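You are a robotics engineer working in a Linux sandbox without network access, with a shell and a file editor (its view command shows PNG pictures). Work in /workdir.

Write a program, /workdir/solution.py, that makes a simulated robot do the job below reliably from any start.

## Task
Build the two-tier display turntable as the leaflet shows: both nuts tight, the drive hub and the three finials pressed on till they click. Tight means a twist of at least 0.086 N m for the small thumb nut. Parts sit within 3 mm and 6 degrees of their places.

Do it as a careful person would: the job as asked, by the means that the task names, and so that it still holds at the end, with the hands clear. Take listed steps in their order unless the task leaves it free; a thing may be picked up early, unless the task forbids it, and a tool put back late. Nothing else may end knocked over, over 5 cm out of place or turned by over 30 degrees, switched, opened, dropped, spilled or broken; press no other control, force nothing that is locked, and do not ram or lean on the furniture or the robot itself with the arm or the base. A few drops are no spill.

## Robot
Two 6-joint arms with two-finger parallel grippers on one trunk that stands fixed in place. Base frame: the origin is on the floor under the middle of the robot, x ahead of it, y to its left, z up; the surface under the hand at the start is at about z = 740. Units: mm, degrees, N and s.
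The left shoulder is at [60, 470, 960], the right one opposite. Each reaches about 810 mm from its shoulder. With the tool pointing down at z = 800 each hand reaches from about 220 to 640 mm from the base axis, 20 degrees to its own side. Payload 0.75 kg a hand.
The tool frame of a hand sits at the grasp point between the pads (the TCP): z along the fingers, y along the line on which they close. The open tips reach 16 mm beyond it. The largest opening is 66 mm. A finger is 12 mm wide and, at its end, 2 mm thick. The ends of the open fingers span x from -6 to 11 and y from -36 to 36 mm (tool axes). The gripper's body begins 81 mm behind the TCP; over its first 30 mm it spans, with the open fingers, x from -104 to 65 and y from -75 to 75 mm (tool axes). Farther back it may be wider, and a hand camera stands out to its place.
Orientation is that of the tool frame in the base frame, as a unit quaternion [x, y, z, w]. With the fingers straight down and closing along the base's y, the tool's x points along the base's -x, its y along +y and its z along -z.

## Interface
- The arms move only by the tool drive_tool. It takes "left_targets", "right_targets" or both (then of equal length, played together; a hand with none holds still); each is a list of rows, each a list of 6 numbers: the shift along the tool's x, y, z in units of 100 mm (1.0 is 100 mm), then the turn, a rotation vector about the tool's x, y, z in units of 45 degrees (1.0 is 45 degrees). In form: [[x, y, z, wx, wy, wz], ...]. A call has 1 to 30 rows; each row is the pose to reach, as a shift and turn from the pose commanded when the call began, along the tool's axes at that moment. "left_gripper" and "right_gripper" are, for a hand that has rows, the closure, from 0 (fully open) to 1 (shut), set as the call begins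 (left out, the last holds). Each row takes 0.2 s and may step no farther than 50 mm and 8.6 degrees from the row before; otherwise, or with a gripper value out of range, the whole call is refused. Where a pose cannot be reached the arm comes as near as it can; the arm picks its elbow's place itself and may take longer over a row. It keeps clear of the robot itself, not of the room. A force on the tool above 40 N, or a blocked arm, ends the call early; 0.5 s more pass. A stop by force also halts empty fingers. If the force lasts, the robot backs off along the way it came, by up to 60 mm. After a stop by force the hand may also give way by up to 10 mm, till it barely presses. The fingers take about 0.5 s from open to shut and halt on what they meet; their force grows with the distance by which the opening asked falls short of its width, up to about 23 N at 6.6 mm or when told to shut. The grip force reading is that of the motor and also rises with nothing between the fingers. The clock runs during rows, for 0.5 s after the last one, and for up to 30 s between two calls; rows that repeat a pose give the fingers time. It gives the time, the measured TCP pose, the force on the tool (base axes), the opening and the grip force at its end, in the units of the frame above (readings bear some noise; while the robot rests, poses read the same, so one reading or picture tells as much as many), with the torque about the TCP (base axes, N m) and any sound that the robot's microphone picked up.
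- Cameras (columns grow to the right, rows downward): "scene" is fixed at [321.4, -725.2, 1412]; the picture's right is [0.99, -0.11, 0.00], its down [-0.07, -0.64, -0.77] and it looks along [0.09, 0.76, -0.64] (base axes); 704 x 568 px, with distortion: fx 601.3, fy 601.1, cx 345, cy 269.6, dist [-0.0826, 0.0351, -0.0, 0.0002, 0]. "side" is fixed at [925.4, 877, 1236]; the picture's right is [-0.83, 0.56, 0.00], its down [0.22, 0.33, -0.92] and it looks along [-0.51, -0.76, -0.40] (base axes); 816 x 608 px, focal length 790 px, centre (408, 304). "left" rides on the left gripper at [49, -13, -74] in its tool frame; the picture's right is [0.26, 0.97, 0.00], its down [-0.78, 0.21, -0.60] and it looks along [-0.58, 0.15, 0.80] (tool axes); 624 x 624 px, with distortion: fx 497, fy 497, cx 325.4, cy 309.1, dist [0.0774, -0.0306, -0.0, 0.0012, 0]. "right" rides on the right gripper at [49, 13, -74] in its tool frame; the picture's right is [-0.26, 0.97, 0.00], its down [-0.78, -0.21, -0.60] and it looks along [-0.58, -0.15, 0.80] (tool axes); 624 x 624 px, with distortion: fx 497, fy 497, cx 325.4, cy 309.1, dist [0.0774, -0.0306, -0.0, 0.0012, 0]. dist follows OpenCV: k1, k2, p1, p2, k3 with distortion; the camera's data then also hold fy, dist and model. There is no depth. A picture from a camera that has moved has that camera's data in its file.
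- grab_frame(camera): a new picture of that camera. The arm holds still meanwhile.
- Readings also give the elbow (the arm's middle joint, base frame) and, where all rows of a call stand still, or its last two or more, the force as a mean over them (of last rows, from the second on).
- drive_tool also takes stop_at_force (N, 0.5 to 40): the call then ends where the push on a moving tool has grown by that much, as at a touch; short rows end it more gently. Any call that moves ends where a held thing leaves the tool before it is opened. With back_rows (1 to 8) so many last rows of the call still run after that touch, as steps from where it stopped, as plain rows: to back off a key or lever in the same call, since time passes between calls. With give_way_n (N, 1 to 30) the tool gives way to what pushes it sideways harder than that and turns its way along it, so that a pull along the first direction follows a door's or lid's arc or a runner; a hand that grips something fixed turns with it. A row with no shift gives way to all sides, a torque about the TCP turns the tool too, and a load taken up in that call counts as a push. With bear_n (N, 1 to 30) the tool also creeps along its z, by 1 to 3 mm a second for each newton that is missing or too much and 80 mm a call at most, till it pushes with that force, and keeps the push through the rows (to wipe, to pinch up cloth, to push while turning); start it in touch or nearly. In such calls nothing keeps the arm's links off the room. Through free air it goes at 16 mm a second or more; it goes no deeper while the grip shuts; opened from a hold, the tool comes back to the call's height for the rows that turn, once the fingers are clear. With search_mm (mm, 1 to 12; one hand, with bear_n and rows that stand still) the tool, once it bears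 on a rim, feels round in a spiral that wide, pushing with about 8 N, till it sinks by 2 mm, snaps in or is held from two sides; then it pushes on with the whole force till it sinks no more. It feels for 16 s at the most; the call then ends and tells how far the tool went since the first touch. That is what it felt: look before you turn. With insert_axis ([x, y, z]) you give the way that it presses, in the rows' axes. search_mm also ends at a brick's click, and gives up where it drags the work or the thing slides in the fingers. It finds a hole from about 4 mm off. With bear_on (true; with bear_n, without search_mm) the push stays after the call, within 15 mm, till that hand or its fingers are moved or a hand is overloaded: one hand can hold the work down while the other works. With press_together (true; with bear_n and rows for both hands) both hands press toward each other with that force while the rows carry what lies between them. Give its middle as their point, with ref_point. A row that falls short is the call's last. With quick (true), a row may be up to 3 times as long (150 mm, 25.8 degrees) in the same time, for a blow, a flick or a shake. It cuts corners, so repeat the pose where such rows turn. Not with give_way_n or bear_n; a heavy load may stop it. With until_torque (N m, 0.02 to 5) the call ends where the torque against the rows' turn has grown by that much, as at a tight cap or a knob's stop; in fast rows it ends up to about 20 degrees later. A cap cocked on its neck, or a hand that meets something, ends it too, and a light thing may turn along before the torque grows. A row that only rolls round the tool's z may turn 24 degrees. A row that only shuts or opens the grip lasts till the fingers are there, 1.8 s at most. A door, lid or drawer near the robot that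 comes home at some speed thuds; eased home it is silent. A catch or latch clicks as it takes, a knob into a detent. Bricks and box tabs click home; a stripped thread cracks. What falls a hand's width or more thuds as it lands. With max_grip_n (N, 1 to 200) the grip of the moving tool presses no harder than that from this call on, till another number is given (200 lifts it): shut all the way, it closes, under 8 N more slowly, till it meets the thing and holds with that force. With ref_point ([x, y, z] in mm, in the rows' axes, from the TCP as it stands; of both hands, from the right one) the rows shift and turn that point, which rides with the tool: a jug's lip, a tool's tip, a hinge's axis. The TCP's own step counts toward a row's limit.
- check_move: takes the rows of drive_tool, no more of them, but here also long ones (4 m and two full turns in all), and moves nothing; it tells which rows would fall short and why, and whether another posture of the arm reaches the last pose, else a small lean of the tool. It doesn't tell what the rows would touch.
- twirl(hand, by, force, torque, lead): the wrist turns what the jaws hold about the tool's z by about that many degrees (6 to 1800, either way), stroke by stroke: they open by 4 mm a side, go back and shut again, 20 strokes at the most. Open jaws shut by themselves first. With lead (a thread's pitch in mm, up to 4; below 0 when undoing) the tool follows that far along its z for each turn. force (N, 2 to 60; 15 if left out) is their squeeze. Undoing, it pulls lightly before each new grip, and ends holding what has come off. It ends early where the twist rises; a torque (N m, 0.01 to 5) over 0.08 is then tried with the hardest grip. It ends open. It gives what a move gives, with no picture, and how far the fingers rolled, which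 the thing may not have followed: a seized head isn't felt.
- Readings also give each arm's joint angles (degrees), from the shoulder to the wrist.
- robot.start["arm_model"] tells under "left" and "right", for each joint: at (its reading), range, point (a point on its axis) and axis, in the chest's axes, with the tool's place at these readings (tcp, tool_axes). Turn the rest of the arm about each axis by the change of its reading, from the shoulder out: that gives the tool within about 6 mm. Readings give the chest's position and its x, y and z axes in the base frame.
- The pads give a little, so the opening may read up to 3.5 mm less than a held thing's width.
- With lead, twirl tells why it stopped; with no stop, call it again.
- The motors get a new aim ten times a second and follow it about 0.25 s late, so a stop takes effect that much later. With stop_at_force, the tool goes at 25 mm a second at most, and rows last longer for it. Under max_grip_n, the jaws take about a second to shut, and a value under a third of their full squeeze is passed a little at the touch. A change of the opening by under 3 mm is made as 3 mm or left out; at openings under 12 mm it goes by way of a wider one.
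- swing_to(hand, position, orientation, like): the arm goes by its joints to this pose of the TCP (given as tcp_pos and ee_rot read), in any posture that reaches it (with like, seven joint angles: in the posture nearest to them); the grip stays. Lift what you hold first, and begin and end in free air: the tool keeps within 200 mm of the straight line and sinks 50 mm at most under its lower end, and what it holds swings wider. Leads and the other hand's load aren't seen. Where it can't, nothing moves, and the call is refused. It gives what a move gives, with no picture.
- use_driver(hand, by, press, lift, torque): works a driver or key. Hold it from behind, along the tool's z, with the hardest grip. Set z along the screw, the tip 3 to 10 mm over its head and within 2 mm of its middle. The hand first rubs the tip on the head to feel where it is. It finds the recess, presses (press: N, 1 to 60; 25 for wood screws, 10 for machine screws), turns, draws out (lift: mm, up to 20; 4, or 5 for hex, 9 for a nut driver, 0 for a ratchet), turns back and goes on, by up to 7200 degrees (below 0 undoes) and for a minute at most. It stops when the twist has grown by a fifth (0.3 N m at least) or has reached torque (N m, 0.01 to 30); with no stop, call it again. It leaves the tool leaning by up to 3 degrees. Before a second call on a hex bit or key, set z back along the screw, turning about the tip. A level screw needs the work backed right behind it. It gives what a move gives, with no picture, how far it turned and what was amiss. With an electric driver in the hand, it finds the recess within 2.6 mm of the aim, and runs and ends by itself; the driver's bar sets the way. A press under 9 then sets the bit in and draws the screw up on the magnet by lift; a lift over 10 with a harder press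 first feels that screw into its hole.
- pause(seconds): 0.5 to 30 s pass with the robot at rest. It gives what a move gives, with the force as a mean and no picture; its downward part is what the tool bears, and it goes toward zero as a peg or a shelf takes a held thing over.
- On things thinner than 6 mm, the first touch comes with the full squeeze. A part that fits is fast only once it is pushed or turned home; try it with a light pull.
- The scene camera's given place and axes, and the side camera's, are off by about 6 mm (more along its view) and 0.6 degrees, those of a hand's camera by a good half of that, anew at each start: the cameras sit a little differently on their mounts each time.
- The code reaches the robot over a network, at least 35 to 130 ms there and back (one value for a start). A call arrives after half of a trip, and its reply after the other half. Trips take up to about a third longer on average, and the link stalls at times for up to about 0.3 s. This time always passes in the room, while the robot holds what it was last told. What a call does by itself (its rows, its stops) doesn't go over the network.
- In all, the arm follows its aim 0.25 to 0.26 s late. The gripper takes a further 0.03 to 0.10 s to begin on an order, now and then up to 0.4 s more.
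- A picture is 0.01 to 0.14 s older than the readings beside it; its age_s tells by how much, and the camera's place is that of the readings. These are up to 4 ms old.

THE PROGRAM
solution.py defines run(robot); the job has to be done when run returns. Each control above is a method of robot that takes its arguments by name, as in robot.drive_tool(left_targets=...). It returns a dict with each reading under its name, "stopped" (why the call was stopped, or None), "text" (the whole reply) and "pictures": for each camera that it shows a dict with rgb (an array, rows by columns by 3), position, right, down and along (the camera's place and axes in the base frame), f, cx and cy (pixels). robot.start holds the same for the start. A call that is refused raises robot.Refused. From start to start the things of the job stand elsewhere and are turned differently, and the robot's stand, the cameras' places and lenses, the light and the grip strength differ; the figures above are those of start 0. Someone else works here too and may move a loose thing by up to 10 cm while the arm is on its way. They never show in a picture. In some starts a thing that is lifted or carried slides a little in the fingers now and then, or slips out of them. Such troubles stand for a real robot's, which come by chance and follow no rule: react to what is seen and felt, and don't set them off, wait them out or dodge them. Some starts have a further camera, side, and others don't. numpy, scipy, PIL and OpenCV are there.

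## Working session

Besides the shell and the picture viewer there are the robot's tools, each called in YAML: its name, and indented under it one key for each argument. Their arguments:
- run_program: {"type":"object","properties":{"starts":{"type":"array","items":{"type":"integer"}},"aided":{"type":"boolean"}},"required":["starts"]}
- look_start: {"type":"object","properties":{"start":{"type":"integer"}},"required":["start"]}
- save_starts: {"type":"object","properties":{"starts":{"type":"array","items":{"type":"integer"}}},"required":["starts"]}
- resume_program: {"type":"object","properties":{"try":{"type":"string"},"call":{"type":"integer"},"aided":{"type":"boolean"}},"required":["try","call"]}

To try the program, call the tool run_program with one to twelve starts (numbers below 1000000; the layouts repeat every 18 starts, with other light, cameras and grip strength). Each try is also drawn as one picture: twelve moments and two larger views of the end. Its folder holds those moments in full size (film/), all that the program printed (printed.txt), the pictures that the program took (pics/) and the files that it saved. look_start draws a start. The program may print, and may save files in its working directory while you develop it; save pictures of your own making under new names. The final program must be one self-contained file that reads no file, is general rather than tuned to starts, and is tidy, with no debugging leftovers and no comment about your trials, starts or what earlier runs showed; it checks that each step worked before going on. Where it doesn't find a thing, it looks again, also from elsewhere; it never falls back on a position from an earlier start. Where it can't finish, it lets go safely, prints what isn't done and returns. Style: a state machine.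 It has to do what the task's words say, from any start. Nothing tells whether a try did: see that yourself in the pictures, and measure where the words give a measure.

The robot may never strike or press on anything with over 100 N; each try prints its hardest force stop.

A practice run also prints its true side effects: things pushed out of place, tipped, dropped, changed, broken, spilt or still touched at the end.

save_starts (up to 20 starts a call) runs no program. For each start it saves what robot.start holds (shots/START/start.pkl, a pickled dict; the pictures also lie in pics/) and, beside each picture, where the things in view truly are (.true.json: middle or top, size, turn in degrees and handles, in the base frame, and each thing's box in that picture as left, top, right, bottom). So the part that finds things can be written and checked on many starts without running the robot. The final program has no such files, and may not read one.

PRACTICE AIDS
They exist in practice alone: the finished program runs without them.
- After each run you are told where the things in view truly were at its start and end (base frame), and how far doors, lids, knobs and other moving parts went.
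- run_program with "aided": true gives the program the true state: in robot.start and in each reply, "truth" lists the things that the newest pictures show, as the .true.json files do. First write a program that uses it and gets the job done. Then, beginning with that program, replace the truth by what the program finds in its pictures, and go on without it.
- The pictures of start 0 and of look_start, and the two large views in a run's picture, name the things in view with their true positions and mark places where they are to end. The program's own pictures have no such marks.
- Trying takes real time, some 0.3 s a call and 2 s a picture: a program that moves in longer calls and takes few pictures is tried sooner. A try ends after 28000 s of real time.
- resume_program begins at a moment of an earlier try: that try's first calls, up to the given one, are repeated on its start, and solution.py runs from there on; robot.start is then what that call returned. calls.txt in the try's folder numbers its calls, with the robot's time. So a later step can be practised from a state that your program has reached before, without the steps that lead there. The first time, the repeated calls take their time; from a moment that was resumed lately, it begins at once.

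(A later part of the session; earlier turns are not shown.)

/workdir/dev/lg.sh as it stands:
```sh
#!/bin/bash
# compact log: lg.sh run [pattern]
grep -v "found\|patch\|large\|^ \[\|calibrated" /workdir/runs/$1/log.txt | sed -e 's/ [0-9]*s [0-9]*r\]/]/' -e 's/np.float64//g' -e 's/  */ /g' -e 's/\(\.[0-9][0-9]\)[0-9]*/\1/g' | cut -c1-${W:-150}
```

```bash
cd /workdir; cat src/j_scene.py src/k_plan.py src/l_work.py
```

```text
from i_spot import *  # dev

# ---------------------------------------------------------------------------
# What is known of the table
# ---------------------------------------------------------------------------

CELL = 5
CELLS = np.stack(np.meshgrid(np.arange(240, 760, CELL), np.arange(-760, 800, CELL), indexing='ij'), -1)
PARTS = (MOTOR, NUT, HUB, BRACKET, ROLLER, PLATTER, PILLAR, TIER, FINIAL)


class Scene:
    """The things that were found, and which cells of the table were seen, and seen bare."""

    def __init__(self):
        self.things, self.floor, self.phantoms = [], TABLE_TOP + 9, []
        self.seen, self.bare = np.zeros(CELLS.shape[:2], bool), np.zeros(CELLS.shape[:2])

    def all(self, kind):
        return [thing for thing in self.things if thing.kind is kind]

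    def missing(self):
        return [kind for kind in PARTS if len(self.all(kind)) < kind.count]

    def loose(self, kind):
        return [thing for thing in self.all(kind) if thing.slot is None]

    def open_slots(self, kind):
        filled = [thing.slot for thing in self.things]
        return [slot for thing in self.things if thing.slot for slot in thing.slots
                if slot.kind is kind and slot not in filled]

    def move(self, thing, pose):
        """Gives a thing a new pose; what sits on it goes along."""
        for other in self.things:
            if other.slot and other.slot.parent is thing:
                self.move(other, pose @ inv(thing.pose) @ other.pose)
        thing.pose = pose

    def heights(self, without=None):
        return Heights([thing for thing in self.things if thing is not without], self.floor, without)

    def around(self, view, point, radius, without=()):
        """The bodies that may hide something near a point, or lie close behind it."""
        ray = unit(point - view.pose[:3, 3])
        return [thing.body for thing in self.things if thing not in without and thing.kind is not FENCE
                and norm(np.cross(thing.centre - point, ray)) < thing.kind.shape.radius + radius]

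    def level_at(self, view, uv):
        """The level of the surface on which a small part lies that shows at these pixels."""
        for kind, top, radius in ((TIER, 4.9, 66), (PLATTER, 6, 90), (BASE, 0, 95)):
            for thing in self.all(kind):
                spot = apply(inv(thing.pose), view.on_level(uv, thing.pose[2, 3] + top + 8))[:2]
                if np.linalg.norm(spot, np.inf if kind is BASE else 2) < radius:
                    return apply(thing.pose, [*spot, top])[2]
        return self.floor

    def add(self, kind, pose):
        if kind in SEATED:
            kind = SEATED[kind]
            seat, inside = SEATS[kind]
            if not any(norm(thing.pose[:2, 3] - pose[:2, 3]) < 10 for thing in self.all(seat)):
                self.things.append(Thing(seat, pose))
            pose = pose @ inside
        self.things.append(Thing(kind, pose))
        log('found', kind.name, self.things[-1].centre.round(), to_twist(pose)[3:].round())  # dev

    def forget(self, thing):
        self.things = [other for other in self.things if not other.rests_on(thing)]

    def scan(self, fresh, views, lenient):
        """Looks for the missing parts in the fresh ones of some views; if lenient, faint sightings count too."""
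        for kind in self.missing():
            for slot in self.open_slots(kind):
                fit = confirm(views, kind, slot.pose, self.around(views[-1], slot.pose[:3, 3], 50))
                if fit.score > 0.5 and kind in self.missing() and not self.taken(kind, fit.pose):
                    self.add(kind, fit.pose)
                    self.seat(self.things[-1], slot)
        for kind in (PLATTER, TIER):
            sighting = find_large(fresh, kind) if kind in self.missing() else None
            if sighting:
                self.add(kind, sighting[1].pose)
        faint = []
        for colour in PATCH_AREAS:
            for view in fresh:
                kinds = [kind for kind in SMALL_KINDS if kind.colour == colour]
                if any(SEATED.get(kind, kind) in self.missing() for kind in kinds):
                    faint += self.scan_view(view, views, kinds)
        for _, kind, pose in sorted(faint, key=lambda option: -option[0]) if lenient else ():
            refuted = sum(norm(spot[:2] - apply(pose, kind.shape.centre)[:2]) < 12 for spot in self.phantoms) > 1
            if SEATED.get(kind, kind) in self.missing() and not self.taken(kind, pose) and not refuted:
                self.add(kind, pose)

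    def scan_view(self, view, views, kinds):
        doubtful, colour = [], kinds[0].colour
        alike = [thing.body for thing in self.things if colour in thing.kind.shape.colours]
        for uv in patches(view, colour, self.floor, view.uncovered(alike, 3)):
            level, options = self.level_at(view, uv), []
            others = self.around(view, view.on_level(uv, level + 15), 50)
            for kind in kinds:
                for number, fit in enumerate(identify(view, kind, uv, level, others)):
                    if fit.score > 0.2 and not self.taken(kind, fit.pose) and fit.pose[0, 3] < CELLS[-1, 0, 0]:
                        fit = confirm(views, kind, fit.pose, others)
                        usual = number == 0 and kind not in SEATS
                        options.append((fit.rank * (1 if usual else 0.8), fit.score, kind, fit.pose))
            _, score, kind, pose = max(options, key=lambda option: option[0], default=(0, 0, None, None))
            if score > 0.2: log('  patch', view.number, [(k.name, round(s, 2), round(r, 2)) for r, s, k, _ in options], pose[:3, 3].round())  # dev
            if score > 0.5 and SEATED.get(kind, kind) in self.missing():
                self.add(kind, pose)
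            elif score > 0.3:
                doubtful.append((score, kind, pose))
        return doubtful

    def relocate(self, view, thing):
        """Refines the pose of a loose part from a close view; tells whether it shows there."""
        kind, others = thing.kind, self.around(view, thing.centre, thing.kind.shape.radius + 8, [thing])
        if kind in (PLATTER, TIER):
            fit = fit_large(view, kind, thing.pose, 30, others)
        else:
            fits = [refine(view, kind, thing.pose, reach, others, 8 if kind is MOTOR else 1.5) for reach in (1, 7)]
            fit = max(fits, key=lambda fit: fit.score)
        show(view, [(kind.shape, fit.pose)] + others, f'relocate {kind.name} {fit.score:.2f}')  # dev
        log('relocate', kind.name, round(fit.score, 2), fit.count, to_twist(inv(thing.pose) @ kind.nearest(fit.pose, thing.pose)))  # dev
        if fit.score < 0.35:
            return False
        pose = kind.nearest(fit.pose, thing.pose)
        for fixture in self.all(SEATS[kind][0]) if kind in SEATS else ():
            if norm(fixture.pose[:2, 3] - thing.centre[:2]) < 4:
                fixture.pose = shift(*(pose - thing.pose)[:3, 3]) @ fixture.pose
        thing.pose = pose
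        return True

    def anchor(self, view, slot, without):
        """Refines the pose of what a slot rests on: the platter or the base, with all that sits on it."""
        root = slot.parent
        while root and root.slot and root.kind not in (BASE, PLATTER):
            root = root.slot.parent
        if root is None:
            return
        members = [thing for thing in self.things if thing.rests_on(root) and thing is not without]
        group = Group([(thing.kind.shape, inv(root.pose) @ thing.pose) for thing in members])
        others = [thing.body for thing in self.things if thing not in members and (thing.slot or thing is without)]
        small = view.shrunk(2.2 / view.scale_at(slot.pose[:3, 3]))
        prior = root.slot.pose @ flattened(inv(root.slot.pose) @ root.pose) if root.slot else root.pose
        stiffness, best = doubt(prior, [3, 3, 1.0, 0.3, 0.3, 1.5]), None
        starts = [prior, small.slide(group, prior, 10, others)[0]]
        for number, start in enumerate(starts + [shift(*polar(3, a)) @ prior for a in range(0, 360, 90)]):
            fit = small.fit(group, start, stiffness, (3, 2, 1.3, 1.2), others, prior)
            best = fit if best is None or fit.score > best.score else best
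            if best.score > (0.62 if number else 0.7):
                break
        show(view, [(group, best.pose)] + others, f'anchor {best.score:.2f}')  # dev
        log('anchor', root.kind.name, round(best.score, 2), best.count, to_twist(inv(prior) @ best.pose))  # dev
        if best.score > 0.45 and best.count > 40:
            self.move(root, best.pose)

    def gauge(self, view, thing, slot):
        """Measures a part that should stand in a slot, or straight above it; tells whether it shows there."""
        kind, others = thing.kind, self.around(view, thing.centre, thing.kind.shape.radius + 8, [thing])
        seat = kind.nearest(slot.pose, thing.pose)
        if kind in (HUB, PLATTER, TIER):
            seat = seat @ rz(heading((inv(seat) @ thing.pose)[:, 0]))
        small = view.shrunk((2.2 if kind in (PLATTER, TIER) else 3.5) / view.scale_at(thing.centre))
        stiffness, height = doubt(seat, [0.5, 0.5, 8, 1.5, 1.5, 3]), thing.pose[2, 3] - seat[2, 3]
        heights = {0, *(max(round(height + change), 0) for change in (-2, 0, 2))}
        fits = [small.fit(kind.shape, shift(z=z) @ seat, stiffness, (3, 2, 1.3), others) for z in heights]
        fit = max(fits, key=lambda fit: fit.score)
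        score = fit.score * overlap(view, kind, fit.pose, others)**0.7
        show(view, [(kind.shape, fit.pose)] + others, f'gauge {kind.name} {score:.2f}')  # dev
        log('gauge', kind.name, round(score, 2), fit.count, (fit.pose - seat)[:3, 3], to_twist(inv(kind.nearest(slot.pose, fit.pose)) @ fit.pose)[3:])  # dev
        if score > 0.35:
            thing.pose = fit.pose
        return score > 0.35

    def seat(self, thing, slot):
        """Takes a part as placed if it sits in a slot; tells whether it does."""
        kind = thing.kind
        offset = inv(slot.pose) @ kind.nearest(thing.pose, slot.pose)
        aside, height = norm((thing.pose - slot.pose)[:2, 3]), (slot.pose @ offset - slot.pose)[2, 3]
        lean = angle_between(offset[:3, 2], UP)
        turned = kind not in (HUB, PLATTER) and abs(heading(offset[:, 0])) > 5
        if aside > 2.2 or height > STANDS_PROUD.get(kind, 1.4) or lean > 1 + 80 / kind.shape.radius or turned:
            return False
        thing.pose = shift(z=max(height, 0) * (kind in STANDS_PROUD)) @ slot.pose @ flattened(offset)
        thing.slot, thing.fast = slot, kind not in STANDS_PROUD
        return True

    def taken(self, kind, pose, without=None):
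        """Whether a known part already stands there."""
        centre = apply(pose, kind.shape.centre)
        return any(thing.kind in PARTS and thing.kind.shape.clearance(apply(inv(thing.pose), [centre]))[0] < 3
                   for thing in self.things if thing is not without)

    def chart(self, view):
        """Notes which cells of the table a view shows, and which of them are bare mat."""
        points = np.dstack([CELLS, np.full(CELLS.shape[:2], self.floor)])
        uv = view.project(points)
        shown = view.shows(uv, view.uncovered([thing.body for thing in self.things], 9))
        shown &= (np.linalg.norm(points - view.pose[:3, 3], axis=2) < 500) & (apply(inv(view.pose), points)[..., 2] > 0)
        lab = sample(cv2.GaussianBlur(view.lab, (0, 0), 1.5), uv)
        step = np.linalg.norm(cv2.morphologyEx(lab, cv2.MORPH_GRADIENT, np.ones((2, 2))), axis=2)
        self.seen |= shown
        self.bare[shown] = 0.6 * self.bare[shown] + np.where(step < 0.09 * (lab[..., 0] + 30), 1, -1)[shown]

    def free_spots(self, radius, heights):
        """The points of the mat that are bare for that far around."""
        flat = (self.bare > 0) & (heights.under(CELLS, 3) < self.floor + 1)
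        standing = [thing.centre[:2] for thing in self.things if abs(thing.bottom - self.floor) < 3]
        hull = ConvexHull([spot + polar(25, a) for spot in standing for a in range(0, 360, 60)]).equations
        inside = (CELLS @ hull[:, :2].T + hull[:, 2]).max(2) < 0
        room = cv2.distanceTransform(np.pad(np.uint8(flat), 1), cv2.DIST_L2, 5)[1:-1, 1:-1] * CELL
        return CELLS[inside & (room > radius)]
from j_scene import *  # dev

# ---------------------------------------------------------------------------
# Planning: which part goes where, by which arm, and whether it is set down on the way
# ---------------------------------------------------------------------------

HOVER, RELAY_COST, STEEPEST = 42.0, 9.0, 52.0


class Transfer:
    """One pick and place: the part, the arm, the grasp, the tool's pose at the pick, and the slot."""

    def __init__(self, thing, arm, grasp, tool, slot):
        self.thing, self.arm, self.grasp, self.tool, self.slot = thing, arm, grasp, tool, slot
        self.origin = Slot(thing.kind, None, thing.pose, 13 * (thing.kind in SEATS), False)
        self.held, self.goal, self.tries = None, None, 0

    @property
    def target(self):
        """The tool's pose when the held part has reached its goal."""
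        return self.goal @ inv(self.held)

    @property
    def point(self):
        """Where the held part is, in the tool's frame."""
        return self.held[:3, 3]

    @property
    def holding(self):
        return self.held is not None and abs(self.arm.width + 1 - self.grasp.width) < 2.5

    def blame(self):
        self.thing.failed.append((self.arm.side, self.grasp.pose))


def tilt_of(poses):
    return np.degrees(np.arccos(np.clip(-poses[..., 2, 2], -1, 1)))


def posture_costs(arm, tools, openings, heights, least_gap=0.4):
    """How awkward it is for an arm to work at each of some tool poses; inf where it can't."""
    costs, tilt = np.full(len(tools), np.inf), tilt_of(tools)
    wrist = tools[:, :3, 3] - WRIST_TO_TCP * tools[:, :3, 2] - arm.shoulder
    index = np.flatnonzero((tilt < STEEPEST) & (np.linalg.norm(wrist, axis=1) < UPPER_ARM + FOREARM + 15))
    if not len(index):
        return costs
    q = arm.joints(tools[index])
    room = np.minimum(np.minimum(q - JOINT_LOW, JOINT_HIGH - q).min(1), arm.room(shift(z=30) @ tools[index]))
    costs[index] = np.where(room > 0, (tilt[index] / 20)**2 + 3 * ramp(q[:, 2], 62, 31)**2 + 3 * ramp(room, 10, 0)
                            + (q[:, 3] / 60)**2 + (q[:, 5] / 170)**2, np.inf)
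    for opening in np.unique(openings):
        index = np.flatnonzero(np.isfinite(costs) & (openings == opening))
        if len(index):
            gap = np.minimum.reduce([heights.hand_gap(tools[index] @ shift(z=-back), opening) for back in (0, 12, 25)])
            roomy = heights.hand_gap(tools[index], opening + 4, 2) > 0
            costs[index] += np.where(gap > least_gap, 2 * ramp(gap, 3, 0.4) + 2 * ~roomy + 4 * (gap < 0), np.inf)
    return costs


def grasp_table(arms, kind, pose, heights, turning=False):
    """For each arm and grasp, the cost and the tool pose of holding a part at a pose in the best way."""
    holds = np.array([grasp.pose for grasp in kind.grasps])
    tools = pose @ kind.symmetries[:, None] @ holds
    openings = np.tile([round(grasp.width + 6) for grasp in kind.grasps], len(tools))
    costs = np.array([posture_costs(arm, tools.reshape(-1, 4, 4), openings, heights) for arm in arms])
    costs = costs.reshape(len(arms), *tools.shape[:2]) + turning * tilt_of(tools)
    return costs.min(1) + [0.7 * grasp.cost for grasp in kind.grasps], tools[costs.argmin(1), np.arange(len(holds))]


def widest_opening(heights, tool, width):
    """How far the fingers can open around a part."""
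    poses = np.array([tool @ shift(z=-back) for back in (0, 10, 20)])
    for spare in (14, 11, 8):
        if heights.hand_gap(poses, width + spare, 1).min() > 0.3:
            return min(width + spare, FULL_OPENING)
    return width + 6


def best_goal(arm, move, heights):
    """Of the poses in which a held part fills its slot, the one that suits the arm best, or None."""
    goals = move.slot.pose @ move.thing.kind.symmetries
    tools = goals @ inv(move.held)
    costs = posture_costs(arm, tools, np.full(len(tools), round(move.grasp.width + 4)), heights, -2.5)
    costs += np.abs(arm.joints(tools) - arm.q).max(1) / 200
    return goals[costs.argmin()] if np.isfinite(costs.min()) else None


def stance(arms, point, tip, rolls, opening, heights):
    """The arm and the tool's pose, as upright as can be, with which a point of the tool works at a point."""
    options = []
    for arm in arms:
        frame = shift(*point) @ rz(heading(point - arm.shoulder))
        tools = np.array([frame @ ry(-tilt) @ TOOL_DOWN @ rz(roll) @ shift(*-tip)
                          for tilt in range(0, 50, 2) for roll in rolls])
        costs = posture_costs(arm, tools, np.full(len(tools), opening), heights, -2.5) + 0.1 * tilt_of(tools)
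        options.append((costs.min(), arm, tools[costs.argmin()]))
    return min(options, key=lambda option: option[0])[1:]


def relay_slots(scene, arms, thing, heights):
    """Places where a part can be set down to be taken anew."""
    kind, slots = thing.kind, []
    if kind in SEATS:
        seat, inside = SEATS[kind]
        empty = [fixture for fixture in scene.all(seat) if not scene.taken(kind, fixture.pose @ inside, thing)]
        return [Slot(kind, fixture, inside, 13, False) for fixture in empty]
    radius = np.linalg.norm(kind.shape.corners[:, :2], axis=1).max()
    spots = scene.free_spots(min(radius + 12, 0.15 * radius + 20), heights)
    spots = spots[heights.under(spots, int(radius) + 5) < scene.floor + 1]
    far = np.array([np.linalg.norm(spots - arm.shoulder[:2], axis=1) for arm in arms])
    for rating in (far.max(0), np.abs(far - 450).min(0)) * 4:
        if len(spots) and np.isfinite(rating.min()):
            spot = spots[rating.argmin()]
            rating[np.linalg.norm(spots - spot, axis=1) < 45] = np.inf
            slots += [Slot(kind, None, shift(*spot, scene.floor) @ rz(yaw) @ kind.rests[0], 0, False)
                      for yaw in range(0, max(kind.period, 1), 20)]
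    return slots


def plan(scene, arms, things, slots):
    """The next transfer for some like parts and their open slots, or None. Hard slots come first."""
    kind, heights = things[0].kind, [scene.heights(thing) for thing in things]
    picks = [grasp_table(arms, kind, thing.pose, around) for thing, around in zip(things, heights)]
    picks = [(costs + thing.failures(arms), tools) for thing, (costs, tools) in zip(things, picks)]
    around = heights[0] if len(things) == 1 else scene.heights()
    places = [grasp_table(arms, kind, slot.pose, around, kind is NUT)[0] for slot in slots]
    direct = np.array([[(pick + place).min() for place in places] for pick, _ in picks])
    least = np.array([[pick.min() + place.min() + RELAY_COST for place in places] for pick, _ in picks])
    pairs = list(zip(*linear_sum_assignment(np.minimum(np.minimum(direct, least + 5), 1e3))))

    def transfer(i, place, slot):
        a, g = np.unravel_index((picks[i][0] + place).argmin(), place.shape)
        log('plan', kind.name, things[i].centre.round(), arms[a].side, 'to', slot.pose[:3, 3].round(), slot.final,  # dev
            'costs', round(picks[i][0][a, g], 1), round(place[a, g], 1), 'tilt', round(tilt_of(picks[i][1][a, g])))  # dev
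        return Transfer(things[i], arms[a], kind.grasps[g], picks[i][1][a, g], slot)

    easy = [(i, j) for i, j in pairs if direct[i, j] < least[i, j] + 3]
    if easy:
        i, j = max(easy, key=lambda pair: places[pair[1]].min())
        return transfer(i, places[j], slots[j])
    for i, j in sorted(pairs, key=lambda pair: least[pair]):
        relays = relay_slots(scene, arms, things[i], heights[i])
        tables = [grasp_table(arms, kind, slot.pose, heights[i])[0] for slot in relays]
        onward = [(table + places[j]).min() + RELAY_COST for table in tables]
        if tables:
            best = np.min([table + rest for table, rest in zip(tables, onward)], axis=0)
            onward = [min(rest, (table + best).min() + RELAY_COST) for table, rest in zip(tables, onward)]
        options = [(places[j], slots[j])] + [(t + rest, slot) for t, rest, slot in zip(tables, onward, relays)]
        place, slot = min(options, key=lambda option: (picks[i][0] + option[0]).min())
        if np.isfinite((picks[i][0] + place).min()):
            return transfer(i, place, slot)
    return None
from k_plan import *  # dev

# ---------------------------------------------------------------------------
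# Moves that the states share
# ---------------------------------------------------------------------------


class Workplace:
    """The two arms and the table. One arm works while the other one is parked."""

    def __init__(self, robot):
        self.arms = [Arm(robot, 'left'), Arm(robot, 'right')]
        self.scene, self.active = Scene(), None

    def travel(self, arm, pose, opening=None, carried=None):
        if self.active not in (None, arm):
            self.park(self.active)
        self.active = arm
        if arm.aim is arm.q:
            arm.relax()
        load = carried and apply(carried.held, carried.thing.kind.skin)
        heights = self.scene.heights(carried and carried.thing)
        arm.sweep(route(arm, pose, heights, max(arm.width, opening or 0), load), opening, 0.7 if carried else 1.0)

    def park(self, arm):
        self.active = arm
        self.travel(arm, shift(350, -400 * arm.sign, 980) @ TOOL_DOWN, FULL_OPENING)
        self.active = None

    def look_at(self, arm, target, distance, wanted_slant=25):
        """A view of a point from about that far, or None where the arm can't get one."""
        heights = self.scene.heights()
        for reach in (distance, 1.2 * distance, 1.5 * distance, 0.8 * distance):
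            poses = viewpoints(arm, target, reach, heights)
            if len(poses):
                effort = np.abs(arm.joints(poses) - arm.q).max(1)
                cost = np.abs(slant(arm, poses) - wanted_slant) + 0.15 * effort
                self.travel(arm, poses[cost.argmin()], FULL_OPENING)
                return arm.look()
        return None

    def nearer_arm(self, point):
        return min(self.arms, key=lambda arm: norm(point - arm.shoulder) - 60 * (arm is self.active))

    def sweep_table(self, arm, offset=(0, 0), distance=350):
        """Views of an arm's half of the table."""
        for x, y in ((380, 590), (590, 590), (590, 350), (380, 350), (380, 110), (590, 110)):
            view = self.look_at(arm, np.array([x + offset[0], -(y + offset[1]) * arm.sign, TABLE_TOP]), distance)
            if view:
                yield view

    def look_around(self, point, distance, count):
        """Views of a point from different sides."""
        arm, heights, sides = self.nearer_arm(point), self.scene.heights(), []
        for reach in (distance, 1.3 * distance, 1.7 * distance):
            poses = viewpoints(arm, point, reach, heights)
            while len(poses) > 5 and len(sides) < count:
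                axes = poses[:, :3, :3] @ arm.mount[:3, 2]
                cost = np.abs(slant(arm, poses) - 33) + 0.1 * np.abs(arm.joints(poses) - arm.q).max(1)
                best = (cost + sum(np.maximum(250 * (axes @ side) - 170, 0) for side in sides)).argmin()
                sides.append(axes[best])
                self.travel(arm, poses[best], FULL_OPENING)
                yield arm.look()

    def search_rounds(self, hint):
        """Series of views in which to look for missing parts: near a point first, then all over the table."""
        if hint is not None:
            hint = np.array([*np.clip(hint[:2], (290, -650), (720, 750)), self.scene.floor + 10])
            yield self.look_around(hint, 230, 3)
            ring = [hint + [*polar(85, angle), 0] for angle in range(45, 360, 90)]
            yield (view for point in ring for view in self.look_around(point, 250, 1))
        for offset, distance in (((-50, 110), 300), ((70, -110), 270), ((0, 0), 240)):
            for arm in sorted(self.arms, key=lambda arm: arm is not self.active):
                yield self.sweep_table(arm, offset, distance)

    def circle_landmarks(self, arm, landmarks):
        """Views of some landmarks from postures that differ as much as can be."""
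        heights = self.scene.heights()
        options = [(pose, thing, far) for thing in landmarks for far in (190, 250, 320, 400)
                   for pose in viewpoints(arm, thing.centre, far, heights) if slant(arm, pose) < 58]
        joints = arm.joints(np.array([pose for pose, _, _ in options]))
        worth = np.array([(1 if thing.kind is BASE else 0.6) * 250 / max(far, 250) for _, thing, far in options])
        worth *= (0.5 + 0.5 * ramp(joints[:, 2], 35, 55)) * (np.abs(joints[:, 5]) < 120)
        chosen = [int(worth.argmax())]
        while len(chosen) < 8:
            apart = np.linalg.norm((joints[:, None] - joints[chosen]) * [3, 2, 1, 2, 1, 1], axis=2)
            chosen.append(int((apart.min(1) * worth).argmax()))
        while chosen:
            k = min(chosen, key=lambda k: np.abs(joints[k] - arm.q).max())
            chosen.remove(k)
            self.travel(arm, options[k][0], FULL_OPENING)
            yield arm.look()
```

run_program:
  starts: [1,5,8]

```text
start 1: the program ran to its end; ended at 1042 s after 645 calls; force stops 0; side effects: none; picture: runs/025_start1/film.png
truly, at the start (base frame, mm): green gear motor middle [310.0, 14.0, 767.0], turned 179.0 degrees; roller bracket middle [357.0, 77.0, 766.0], turned 162.0 degrees; orange roller middle [365.0, -65.0, 762.0], turned 6.0 degrees; roller bracket middle [295.0, 329.0, 766.0], turned -164.0 degrees; orange roller middle [365.0, -123.0, 762.0], turned 6.0 degrees; roller bracket middle [296.0, 425.0, 766.0], turned -82.0 degrees; orange roller middle [365.0, -181.0, 762.0], turned 6.0 degrees; roller bracket middle [344.0, 252.0, 766.0], turned -143.0 degrees; orange roller middle [365.0, -239.0, 762.0], turned 6.0 degrees; black platter middle [517.0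, 432.0, 767.0], turned -13.0 degrees; pillar middle [505.0, -60.0, 788.0], turned -90.0 degrees; pillar middle [505.0, -110.0, 788.0], turned -90.0 degrees; pillar middle [505.0, -160.0, 788.0], turned -90.0 degrees; white upper tier middle [595.0, -220.0, 771.0], turned -90.0 degrees; small thumb nut middle [436.0, -326.0, 755.0], turned -45.0 degrees; small thumb nut middle [543.0, -317.0, 755.0], turned -23.0 degrees
truly, at the end (base frame, mm): green gear motor middle [519.0, 42.0, 779.0], turned -89.0 degrees; roller bracket middle [348.0, 86.0, 766.0], turned 163.0 degrees; orange roller middle [396.0, -88.0, 762.0], turned -90.0 degrees; roller bracket middle [318.0, 304.0, 766.0], turned -163.0 degrees; orange roller middle [397.0, -146.0, 762.0], turned -4.0 degrees; roller bracket middle [318.0, 400.0, 766.0], turned -81.0 degrees; orange roller middle [398.0, -204.0, 762.0], turned -1.0 degrees; roller bracket middle [368.0, 228.0, 766.0], turned -143.0 degrees; orange roller middle [399.0, -262.0, 762.0], turned -108.0 degrees; black platter middle [539.0, 412.0, 767.0], turned -12.0 degrees; pillar middle [536.0, -82.0, 788.0], turned -89.0 degrees; pillar middle [537.0, -132.0, 788.0], turned -89.0 degrees; pillar middle [537.0, -182.0, 788.0], turned -89.0 degrees; white upper tier middle [627.0, -240.0, 771.0], turned -89.0 degrees; small thumb nut middle [548.0, 54.0, 787.0], turned 1.0 degrees; small thumb nut middle [463.0, 73.0, 767.0], turned 48.0 degrees
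Not done: 2 of 2 nut parts are not in place and fast.
Not done: 1 of 1 hub parts are not in place and fast.
Not done: 4 of 4 bracket parts are not in place and fast.
Not done: 4 of 4 roller parts are not in place and fast.
Not done: 1 of 1 platter parts are not in place and fast.
Not done: 3 of 3 pillar parts are not in place and fast.
Not done: 1 of 1 tier parts are not in place and fast.
Not done: 3 of 3 finial parts are not in place and fast.

start 5: the program ran to its end; ended at 1251 s after 754 calls; force stops 0; side effects: none; picture: runs/025_start5/film.png
truly, at the start (base frame, mm): green gear motor middle [658.0, 218.0, 767.0], turned -109.0 degrees; roller bracket middle [362.0, 123.0, 766.0], turned -180.0 degrees; orange roller middle [365.0, 35.0, 762.0], turned -176.0 degrees; roller bracket middle [361.0, 581.0, 766.0], turned 108.0 degrees; orange roller middle [365.0, -23.0, 762.0], turned -176.0 degrees; roller bracket middle [442.0, 311.0, 766.0], turned -23.0 degrees; orange roller middle [365.0, -81.0, 762.0], turned -176.0 degrees; roller bracket middle [326.0, 432.0, 766.0], turned 150.0 degrees; orange roller middle [365.0, -139.0, 762.0], turned -176.0 degrees; black platter middle [562.0, 517.0, 768.0], turned 34.0 degrees; pillar middle [505.0, 40.0, 788.0], turned -90.0 degrees; pillar middle [505.0, -10.0, 788.0], turned -90.0 degrees; pillar middle [505.0, -60.0, 788.0], turned -90.0 degrees; white upper tier middle [595.0, -120.0, 771.0], turned -90.0 degrees; small thumb nut middle [343.0, 184.0, 755.0], turned 15.0 degrees; small thumb nut middle [358.0, -176.0, 755.0], turned 52.0 degrees
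truly, at the end (base frame, mm): green gear motor middle [494.0, 133.0, 779.0], turned -89.0 degrees; roller bracket middle [366.0, 91.0, 766.0], turned -179.0 degrees; orange roller middle [370.0, 3.0, 762.0], turned -95.0 degrees; roller bracket middle [361.0, 549.0, 766.0], turned 109.0 degrees; orange roller middle [370.0, -55.0, 762.0], turned -95.0 degrees; roller bracket middle [444.0, 280.0, 766.0], turned -23.0 degrees; orange roller middle [371.0, -113.0, 762.0], turned -95.0 degrees; roller bracket middle [327.0, 400.0, 766.0], turned 151.0 degrees; orange roller middle [371.0, -171.0, 762.0], turned -95.0 degrees; black platter middle [563.0, 487.0, 768.0], turned 35.0 degrees; pillar middle [510.0, 9.0, 788.0], turned -90.0 degrees; pillar middle [510.0, -41.0, 788.0], turned -90.0 degrees; pillar middle [511.0, -91.0, 788.0], turned -90.0 degrees; white upper tier middle [601.0, -150.0, 771.0], turned -90.0 degrees; small thumb nut middle [522.0, 145.0, 787.0], turned 21.0 degrees; small thumb nut middle [460.0, 177.0, 767.0], turned 115.0 degrees
Not done: 2 of 2 nut parts are not in place and fast.
Not done: 1 of 1 hub parts are not in place and fast.
Not done: 4 of 4 bracket parts are not in place and fast.
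Not done: 4 of 4 roller parts are not in place and fast.
Not done: 1 of 1 platter parts are not in place and fast.
Not done: 3 of 3 pillar parts are not in place and fast.
Not done: 1 of 1 tier parts are not in place and fast.
Not done: 3 of 3 finial parts are not in place and fast.

start 8: the program ran to its end; ended at 1160 s after 738 calls; force stops 0; side effects: none; picture: runs/025_start8/film.png
truly, at the start (base frame, mm): green gear motor middle [590.0, 114.0, 767.0], turned -90.0 degrees; roller bracket middle [619.0, 384.0, 766.0], turned 107.0 degrees; orange roller middle [365.0, 135.0, 762.0], turned -170.0 degrees; roller bracket middle [364.0, 335.0, 766.0], turned 81.0 degrees; orange roller middle [365.0, 77.0, 762.0], turned -170.0 degrees; roller bracket middle [372.0, 516.0, 766.0], turned -170.0 degrees; orange roller middle [365.0, 19.0, 762.0], turned -170.0 degrees; roller bracket middle [352.0, 573.0, 766.0], turned -54.0 degrees; orange roller middle [365.0, -39.0, 762.0], turned -170.0 degrees; black platter middle [499.0, 676.0, 765.0], turned 98.0 degrees; pillar middle [505.0, 140.0, 788.0], turned -90.0 degrees; pillar middle [505.0, 90.0, 788.0], turned -90.0 degrees; pillar middle [505.0, 40.0, 788.0], turned -90.0 degrees; white upper tier middle [595.0, -20.0, 771.0], turned -90.0 degrees; small thumb nut middle [297.0, 305.0, 755.0], turned -16.0 degrees; small thumb nut middle [366.0, 178.0, 755.0], turned -127.0 degrees
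truly, at the end (base frame, mm): green gear motor middle [474.0, 297.0, 779.0], turned -88.0 degrees; roller bracket middle [609.0, 422.0, 766.0], turned 124.0 degrees; orange roller middle [352.0, 164.0, 762.0], turned 97.0 degrees; roller bracket middle [346.0, 363.0, 766.0], turned 82.0 degrees; orange roller middle [354.0, 106.0, 762.0], turned 98.0 degrees; roller bracket middle [349.0, 544.0, 766.0], turned -168.0 degrees; orange roller middle [355.0, 48.0, 762.0], turned 97.0 degrees; roller bracket middle [328.0, 601.0, 766.0], turned -53.0 degrees; orange roller middle [357.0, -10.0, 762.0], turned 97.0 degrees; black platter middle [472.0, 707.0, 765.0], turned 99.0 degrees; pillar middle [492.0, 172.0, 788.0], turned -89.0 degrees; pillar middle [493.0, 122.0, 788.0], turned -89.0 degrees; pillar middle [494.0, 72.0, 788.0], turned -89.0 degrees; white upper tier middle [585.0, 14.0, 771.0], turned -89.0 degrees; small thumb nut middle [436.0, 345.0, 767.0], turned 50.0 degrees; small thumb nut middle [502.0, 309.0, 787.0], turned -123.0 degrees
Not done: 2 of 2 nut parts are not in place and fast.
Not done: 1 of 1 hub parts are not in place and fast.
Not done: 4 of 4 bracket parts are not in place and fast.
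Not done: 4 of 4 roller parts are not in place and fast.
Not done: 1 of 1 platter parts are not in place and fast.
Not done: 3 of 3 pillar parts are not in place and fast.
Not done: 1 of 1 tier parts are not in place and fast.
Not done: 3 of 3 finial parts are not in place and fast.
```

```bash
cd /workdir; W=130 dev/lg.sh 025_start8 | head -150
```

```text
[62] plan motor [589. 125. 765.] left to [487. 286. 759.] True costs 1.9 2.1 tilt 20
[64] relocate motor 0.61 333 [-0. -0.3 0.05 0.28 0.1 0.09]
[65] step 32.0 [33.2 0.94]
[66] step 24 [24.8 0.89]
[67] relocate motor 0.6 329 [ 0.04 -0.31 0.02 -0.03 -0. -0.02]
[68] creep 0.0 [16.71 0.89]
[69] creep 0 [9.11 0.4 ]
[70] creep 0 [1.14 1.08]
[71] creep 0 [0.8 1.93]
[72] creep 0 [-0.15 0.18]
[72] grip at [-0.15 0.18]
[73] gripped 48.2 49.3
[78] held 0.66 [-0.29 -0.01 -0.04 0.09 -0.01 -0.01]
[78] anchor base 0.71 277 [ 0.02 0.03 0.45 -0.01 0.12 0.04]
[79] step 22.5 [23.17 2.74]
[80] step 16.5 [16.79 1.5 ]
[81] held 0.66 [ 0.07 -0.03 -0.12 0.02 0.05 -0.02]
[81] anchor base 0.73 299 [-0.11 -0.31 0.21 -0.01 0.15 -0.03]
[82] step 13.5 [14.05 1.19]
[83] again [13.49 0.54]
[84] creep 0.0 [10.92 1.09]
[85] creep 0 [7.69 0.43]
[86] creep 0 [4.17 0.66]
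[87] creep 0 [1.32 0.69]
[88] creep 0 [1.35 1.12]
[89] creep 2.5 [1.19 1.13]
[90] creep 5.0 [1.19 1.02]
[90] inserted [0.39 1.02]
[96] anchor base 0.71 501 [ 0. 0.24 0.43 -0. 0.14 -0. ]
[96] gauge motor 0.6 271 [0.5 0.24 0.45] [ 0.05 -0.06 0.49]
[96] plan nut [364. 186. 753.] left to [516. 286. 778.] True costs 0.0 0.2 tilt 0
[98] relocate nut 0.64 117 [ 0.04 0.23 0.28 -0.03 0.03 -0. ]
[99] step 32.0 [32.47 0.71]
[100] step 13.4 [13.21 0.86]
[101] relocate nut 0.51 118 [-0.64 0.17 1.23 0.12 0.33 -0. ]
[103] step 13.4 [15.24 1.4 ]
[104] again [15.64 0.58]
[106] creep 0.0 [7.69 0.32]
[107] creep 0 [-0.09 0.81]
[107] grip at [-0.09 0.81]
[108] gripped 14.2 15.1
[113] held 0.67 [-1.65 -0.04 2.04 0.09 2.75 0. ]
[113] anchor base 0.7 448 [0.17 0. 0.26 0.04 0.08 0.02]
[115] step 21.7 [21.95 0.66]
[117] step 15.7 [15.5 0.76]
[118] held 0.7 [ 0.07 0.02 0.01 -0.13 -0.24 0.01]
[118] anchor base 0.68 435 [ 0.04 -0.05 0.29 0. 0.11 -0.03]
[119] step 12.7 [12.07 1.08]
[120] again [13.5 0.29]
[121] creep 0.0 [6.39 0.17]
[122] creep 0 [2.71 0.06]
[123] creep 0 [0.03 0.14]
[123] inserted [3.73 0.14]
[129] anchor base 0.71 481 [-0.56 0.04 0.29 0.12 0.17 0.07]
[129] gauge nut 0.62 117 [0.02 0.01 4.51] [0.1 0.02 0. ]
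[131] anchor base 0.67 810 [-0.28 0.28 0.19 -0.01 0.04 -0.06]
[131] gauge nut 0.6 117 [ 0.35 -0.12 5.28] [-2. -0.51 -0. ]
[132] step 32.0 [31.55 0.47]
[133] step 14 [12.56 1.59]
[134] again [12.52 0.93]
[136] stroke 0 5.28 0 13.9
[140] anchor base 0.67 572 [ 0.13 0.31 0.38 -0.03 0. 0.02]
[140] gauge nut 0.6 117 [ 0. -0.1 3.97] [ 1.17 1.13 -0. ]
[142] stroke 1 3.97 0 14.2
[146] anchor base 0.66 595 [ 0.53 -0.19 0.32 -0.03 -0. -0.05]
[146] gauge nut 0.58 118 [ 0.32 -0.24 4.16] [-1.75 -0.77 -0. ]
[149] stroke 2 4.16 0 14.2
[153] anchor base 0.61 600 [-0.09 0.12 0.46 -0.15 -0.14 0.07]
[153] gauge nut 0.54 117 [-0.02 -0.18 2.03] [1.33 0.89 0. ]
[156] stroke 3 2.03 0 13.9
[160] anchor base 0.59 539 [-0.54 0.1 0.41 -0. 0.04 -0.03]
[160] gauge nut 0.63 116 [ 0.36 -0.2 3.15] [ 1.03 1.49 -0. ]
[164] stroke 4 3.15 0 14.2
[168] anchor base 0.61 569 [ 0.34 -0.09 0.17 -0.01 0.03 -0.07]
[168] gauge nut 0.64 117 [ 0.4 -0.21 2.61] [ 0.77 1.66 -0. ]
[169] stroke 5 2.61 0 14.2
[173] anchor base 0.6 549 [-0.13 -0.06 0.07 -0.01 0.03 0.03]
[173] gauge nut 0.63 117 [ 0.2 -0.16 1.75] [1.44 1.36 0. ]
[175] stroke 6 1.75 0 13.9
[179] anchor base 0.58 546 [-0.37 0.21 0.42 -0.01 0.04 0.04]
[179] gauge nut 0.6 116 [ 0.52 -0.2 1.64] [1.67 1.42 0. ]
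[181] stroke 7 1.64 0 14.2
[182] REPLY swing_to stopped (left hand): the held thing left the tool; the commanded pose is now the measured one ['stopped (left
[186] anchor base 0.13 595 [ 0.33 3.4 0.24 0.05 -0.06 -0.32]
[186] gauge nut 0.0 109 [-0.11 -0.17 2.73] [ 0.01 -0.12 0. ]
[189] stroke 8 1.64 0 0.0
[192] REPLY swing_to stopped (left hand): the arm was blocked (hand on something outside); the commanded pose is now the measured 
[193] REPLY swing_to None ['stops so far: 1']
[194] anchor base 0.1 378 [ 2.4 -5.48 2.03 -0.34 -0.17 -1.8 ]
[194] gauge nut 0.0 117 [-0.03 0.02 2.44] [-0.03 -0.26 0. ]
[195] REPLY drive_tool None ['stops so far: 1']
[195] stroke 9 1.64 0 0.0
[196] REPLY swing_to None ['stops so far: 1']
[197] REPLY drive_tool None ['stops so far: 1']
[198] REPLY swing_to stopped (left hand): the arm was blocked (hand on something outside); the commanded pose is now the measured 
[199] REPLY swing_to None ['stops so far: 2']
[200] anchor base 0.1 360 [ 3.05 -5.82 1.8 -0.33 -0.13 -0.34]
[200] gauge nut 0.0 100 [ 0.43 -0. -0.54] [-0.06 0.36 0. ]
[201] REPLY swing_to None ['stops so far: 2']
[202] REPLY swing_to stopped (left hand): the arm was blocked (hand on something outside); the commanded pose is now the measured 
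[202] RECOVER
[203] REPLY swing_to None ['stops so far: 3']
[204] REPLY swing_to None ['stops so far: 3']
[205] REPLY swing_to None ['stops so far: 3']
[206] REPLY drive_tool None ['stops so far: 3']
[207] REPLY drive_tool None ['stops so far: 3']
[208] anchor base 0.07 817 [ 3.18 0.06 0.06 0.07 -0.01 0.34]
[208] gauge nut 0.0 118 [0.08 0.08 3.76] [-0.1 0.1 0. ]
[208] LOSE nut [516. 287. 786.]
[209] REPLY swing_to None ['stops so far: 3']
[210] REPLY swing_to None ['stops so far: 3']
[211] REPLY swing_to None ['stops so far: 3']
[212] REPLY drive_tool None ['stops so far: 3']
[214] REPLY drive_tool None ['stops so far: 3']
[216] REPLY drive_tool None ['stops so far: 3']
[218] REPLY drive_tool None ['stops so far: 3']
[220] REPLY drive_tool None ['stops so far: 3']
[222] REPLY drive_tool None ['stops so far: 3']
[224] REPLY drive_tool None ['stops so far: 3']
[226] REPLY drive_tool None ['stops so far: 3']
[228] REPLY drive_tool None ['stops so far: 3']
[230] REPLY drive_tool None ['stops so far: 3']
[232] REPLY drive_tool None ['stops so far: 3']
[234] REPLY drive_tool None ['stops so far: 3']
[236] REPLY drive_tool None ['stops so far: 3']
[238] REPLY drive_tool None ['stops so far: 3']
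[239] REPLY drive_tool None ['stops so far: 3']
[241] REPLY drive_tool None ['stops so far: 3']
[243] REPLY drive_tool None ['stops so far: 3']
[245] REPLY drive_tool None ['stops so far: 3']
[247] REPLY drive_tool None ['stops so far: 3']
[249] REPLY drive_tool None ['stops so far: 3']
[250] plan nut [293. 312. 753.] left to [457. 286. 779.] True costs 0.0 0.1 tilt 0
[251] REPLY drive_tool None ['stops so far: 3']
[252] REPLY drive_tool None ['stops so far: 3']
[253] relocate nut 0.15 117 [ 6.37 -3.21 -0.44 -0.16 -0.26 -0. ]
[253] LOSE nut [293. 312. 753.]
[254] REPLY swing_to None ['stops so far: 3']
[255] REPLY drive_tool None ['stops so far: 3']
[256] REPLY swing_to None ['stops so far: 3']
[257] REPLY swing_to None ['stops so far: 3']
[258] REPLY swing_to None ['stops so far: 3']
[259] REPLY drive_tool None ['stops so far: 3']
[260] plan nut [305. 306. 751.] left to [515. 287. 778.] True costs 0.0 0.1 tilt 0
[261] REPLY drive_tool None ['stops so far: 3']
[262] relocate nut 0.57 117 [-0.62 0.67 1.34 -0.5 1.19 -0. ]
[263] REPLY swing_to None ['stops so far: 3']
[263] step 32.0 [31.74 0.32]
[264] REPLY swing_to None ['stops so far: 3']
[264] step 13.4 [13.39 0.78]
```

View /workdir/runs/025_start8/film.png

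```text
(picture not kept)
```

```bash
cd /workdir; cat dev/tr.py; cat src/devlog.py; python dev/tr.py 025_start8 173 190; grep -n "REPLY" runs/025_start8/log.txt | head -3 | cut -c1-400; ls runs/025_start8/dbg | sed -n 18,34p
```

```text
import re,sys,numpy as np
np.set_printoptions(suppress=True,linewidth=200,precision=2)
def trace(run):
    out={}
    for l in open(f'/workdir/runs/{run}/trace.txt'):
        m=re.match(r'\[(\d+) ([\d.]+)\] (\w) p\[(.*?)\] q\[(.*?)\] lag\[(.*?)\] w([\d.]+) F\[(.*?)\] T\[(.*?)\]',l)
        if not m: continue
        f=lambda s:np.array(s.replace(',',' ').split(),float)
        out[int(m[1])]=dict(t=float(m[2]),side=m[3],p=f(m[4]),q=f(m[5]),lag=f(m[6]),w=float(m[7]),F=f(m[8]),T=f(m[9]))
    return out
def marks(run,word):
    return [int(l[1:].split()[0]) for l in open(f'/workdir/runs/{run}/log.txt') if word in l]
def brief(T,a,b):
    for k in range(a,b+1):
        if k in T: t=T[k];print(k,t['p'].round(1),'lag',t['lag'].round(1),'w',t['w'],'F',t['F'].round().astype(int))
if __name__=='__main__':
    brief(trace(sys.argv[1]),int(sys.argv[2]),int(sys.argv[3]))
import pickle,os,time
import numpy as np
np.set_printoptions(suppress=True,linewidth=200,precision=2)
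S=dict(robot=None,n=0,loud=True,calls=0,t0=time.time(),now=0)
def log(*a):
    line=' '.join(str(x) for x in a)
    if S['robot'] is None:
        if S['loud']: print(line)
        return
    with open('log.txt','a') as f: f.write(f"[{S['calls']} {S['now']:.0f}s {time.time()-S['t0']:.0f}r] {line}\n")
def keep(view,picture):
    if S['robot'] is None: return
    os.makedirs('views',exist_ok=True)
    import cv2
    p={k:v for k,v in picture.items() if k!='rgb'};p['jpg']=cv2.imencode('.jpg',picture['rgb'][:,:,::-1],[1,97,cv2.IMWRITE_JPEG_SAMPLING_FACTOR,cv2.IMWRITE_JPEG_SAMPLING_FACTOR_444])[1]
    a=view.arm;view.number=S['calls']
    pickle.dump(dict(picture=p,side=a.side,width=a.width,offsets=a.offsets,mount=a.mount,drift=a.drift,footing=a.footing,balance=view.balance),open(f"views/{S['calls']:04d}.pkl",'wb'))
STD=('t:','left_','right_','chest ','left joints','right joints')
def trace(arm):
    if S['robot'] is None: return
    r=arm.reply
    with open('trace.txt','a') as f: f.write(f"[{S['calls']} {r['t']:.1f}] {arm.side[0]} p{arm.pose[:3,3].round(1)} q{arm.q.round(2)} lag{(arm.q-arm.aim).round(2)} w{arm.width} F{r[arm.side+'_contact_force']} T{r[arm.side+'_wrist_torque']}\n")
class Spy:
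    def __init__(s,robot,calls=0):
        s.r=robot;s.start=robot.start;s.Refused=robot.Refused;S['robot']=s;S['calls']=calls;S['t0']=time.time()
    def __getattr__(s,name):
        if name.startswith('__'): raise AttributeError(name)
        f=getattr(s.r,name)
        def g(**k):
            try: o=f(**k)
            except s.Refused as e:
                log('REFUSED',name,str(e)[:300]);raise
            S['calls']+=1;S['now']=o.get('t',S['now'])
            extra=[l for l in o['text'].splitlines() if not l.startswith(STD)] if name!='grab_frame' else []
            if extra or o.get('stopped'): log('REPLY',name,o.get('stopped'),extra)
            return o
        return g
    def __reduce__(s): return (type(None),())
def checkpoint(job):
    if S['robot'] is None: return
    os.makedirs('ck',exist_ok=True)
    import io
    from d_parts import Kind
    from c_view import View
    class P(pickle.Pickler):
        def persistent_id(s,o):
            if isinstance(o,Kind): return 'kind:'+o.name
            if isinstance(o,View): return 'view'
            if isinstance(o,Spy): return 'robot'
    with open(f"ck/{S['calls']:04d}.pkl",'wb') as f: P(f).dump(job)
def restore(path,robot=None):
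    import d_parts
    class U(pickle.Unpickler):
        def persistent_load(s,p):
            return getattr(d_parts,p[5:].upper()) if p.startswith('kind:') else robot if p=='robot' else None
    return U(open(path,'rb')).load()

def show(view,bodies,label,half=45):
    if S['robot'] is None: return
    import cv2
    from a_geom import apply
    os.makedirs('dbg',exist_ok=True)
    im=(255*(np.clip(view.rgb,0,255)/255)**0.75).astype(np.uint8)[:,:,::-1].copy()
    for k,(s,p) in enumerate(bodies):
        e=view.edges(s,p,[b for b in bodies if b[1] is not p])
        for u in view.project(apply(p,e.points)): cv2.circle(im,(int(u[0]*16),int(u[1]*16)),14,[(0,0,255),(0,255,0),(255,0,255),(255,255,0)][min(k,3)],-1,cv2.LINE_AA,4)
    t=f"{S['calls']} {label}"
    cv2.putText(im,t,(3,18),0,0.6,(0,0,0),4);cv2.putText(im,t,(3,18),0,0.6,(0,255,255),1)
    cv2.imwrite(f"dbg/{S['calls']:04d}_{label.split()[0]}.jpg",im)
174 [514.4 287.8 799.7] lag [ 0.1  2.7 -0.2  0.1  0.1 -0.5] w 24.4 F [14 -6 -4]
175 [514.3 287.8 799.7] lag [ 0.1  2.6 -0.1  0.1  0.1  0. ] w 13.9 F [ 8 -4  0]
176 [514.3 286.7 799.6] lag [ 0.2  1.9 -0.4 -0.3  0.8  0.4] w 13.9 F [ 9 -5  3]
177 [514.7 286.7 798.5] lag [ 0.2  1.9 -0.2 -0.3  0.3  0.4] w 23.8 F [10 -5 -1]
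178 [513.4 287.9 797.4] lag [-0.1  1.5  0.6  0.   0.  -0.4] w 23.8 F [ 1  0 -1]
180 [514.4 287.1 799.8] lag [ 0.2  2.7 -0.2 -0.1  0.2 -0.2] w 23.8 F [14 -6 -4]
181 [514.4 287.3 799.7] lag [ 0.2  2.6  0.  -0.1 -0.1 -0.1] w 14.2 F [13 -6  0]
182 [518.1 296.6 808.7] lag [-0.2  3.1 -4.6 -2.7  7.3 79.9] w 0.0 F [-11   4   1]
183 [518.6 296.6 809.7] lag [-0.   1.5  0.1  0.   0.2  0.1] w 0.0 F [ 5 -2  0]
184 [518.6 296.6 809.7] lag [-0.   1.5  0.1  0.   0.2  0.1] w 24.1 F [ 1 -1  0]
185 [517.4 296.2 809.6] lag [ 0.1  1.4  0.5  0.   0.  -0.5] w 24.1 F [-2  0  0]
187 [514.8 288.2 800.2] lag [ 0.   2.7 -0.3 -0.1  0.4 -0.3] w 24.1 F [13 -5 -4]
188 [514.6 288.2 799.9] lag [-0.2  2.  -0.1 -0.1  0.2 -0.1] w 24.1 F [12 -6  0]
189 [514.5 288.2 799.6] lag [-0.2  2.   0.  -0.1  0.  -0.1] w 0.0 F [12 -5  1]
190 [513.3 288.4 799.7] lag [ 0.   1.5  0.3 -0.1  0.3  0.4] w 0.0 F [-3  2 -1]
141:[182 287s 307r] REPLY swing_to stopped (left hand): the held thing left the tool; the commanded pose is now the measured one ['stopped (left hand): the held thing left the tool; the commanded pose is now the measured one']
145:[192 305s 336r] REPLY swing_to stopped (left hand): the arm was blocked (hand on something outside); the commanded pose is now the measured one ['stops so far: 1', 'stopped (left hand): the arm was blocked (hand on something outside); the commanded pose is now the measured one']
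146:[193 306s 337r] REPLY swing_to None ['stops so far: 1']
0131_gauge.jpg
0140_anchor.jpg
0140_gauge.jpg
0146_anchor.jpg
0146_gauge.jpg
0153_anchor.jpg
0153_gauge.jpg
0160_anchor.jpg
0160_gauge.jpg
0168_anchor.jpg
0168_gauge.jpg
0173_anchor.jpg
0173_gauge.jpg
0179_anchor.jpg
0179_gauge.jpg
0186_anchor.jpg
0186_gauge.jpg
```

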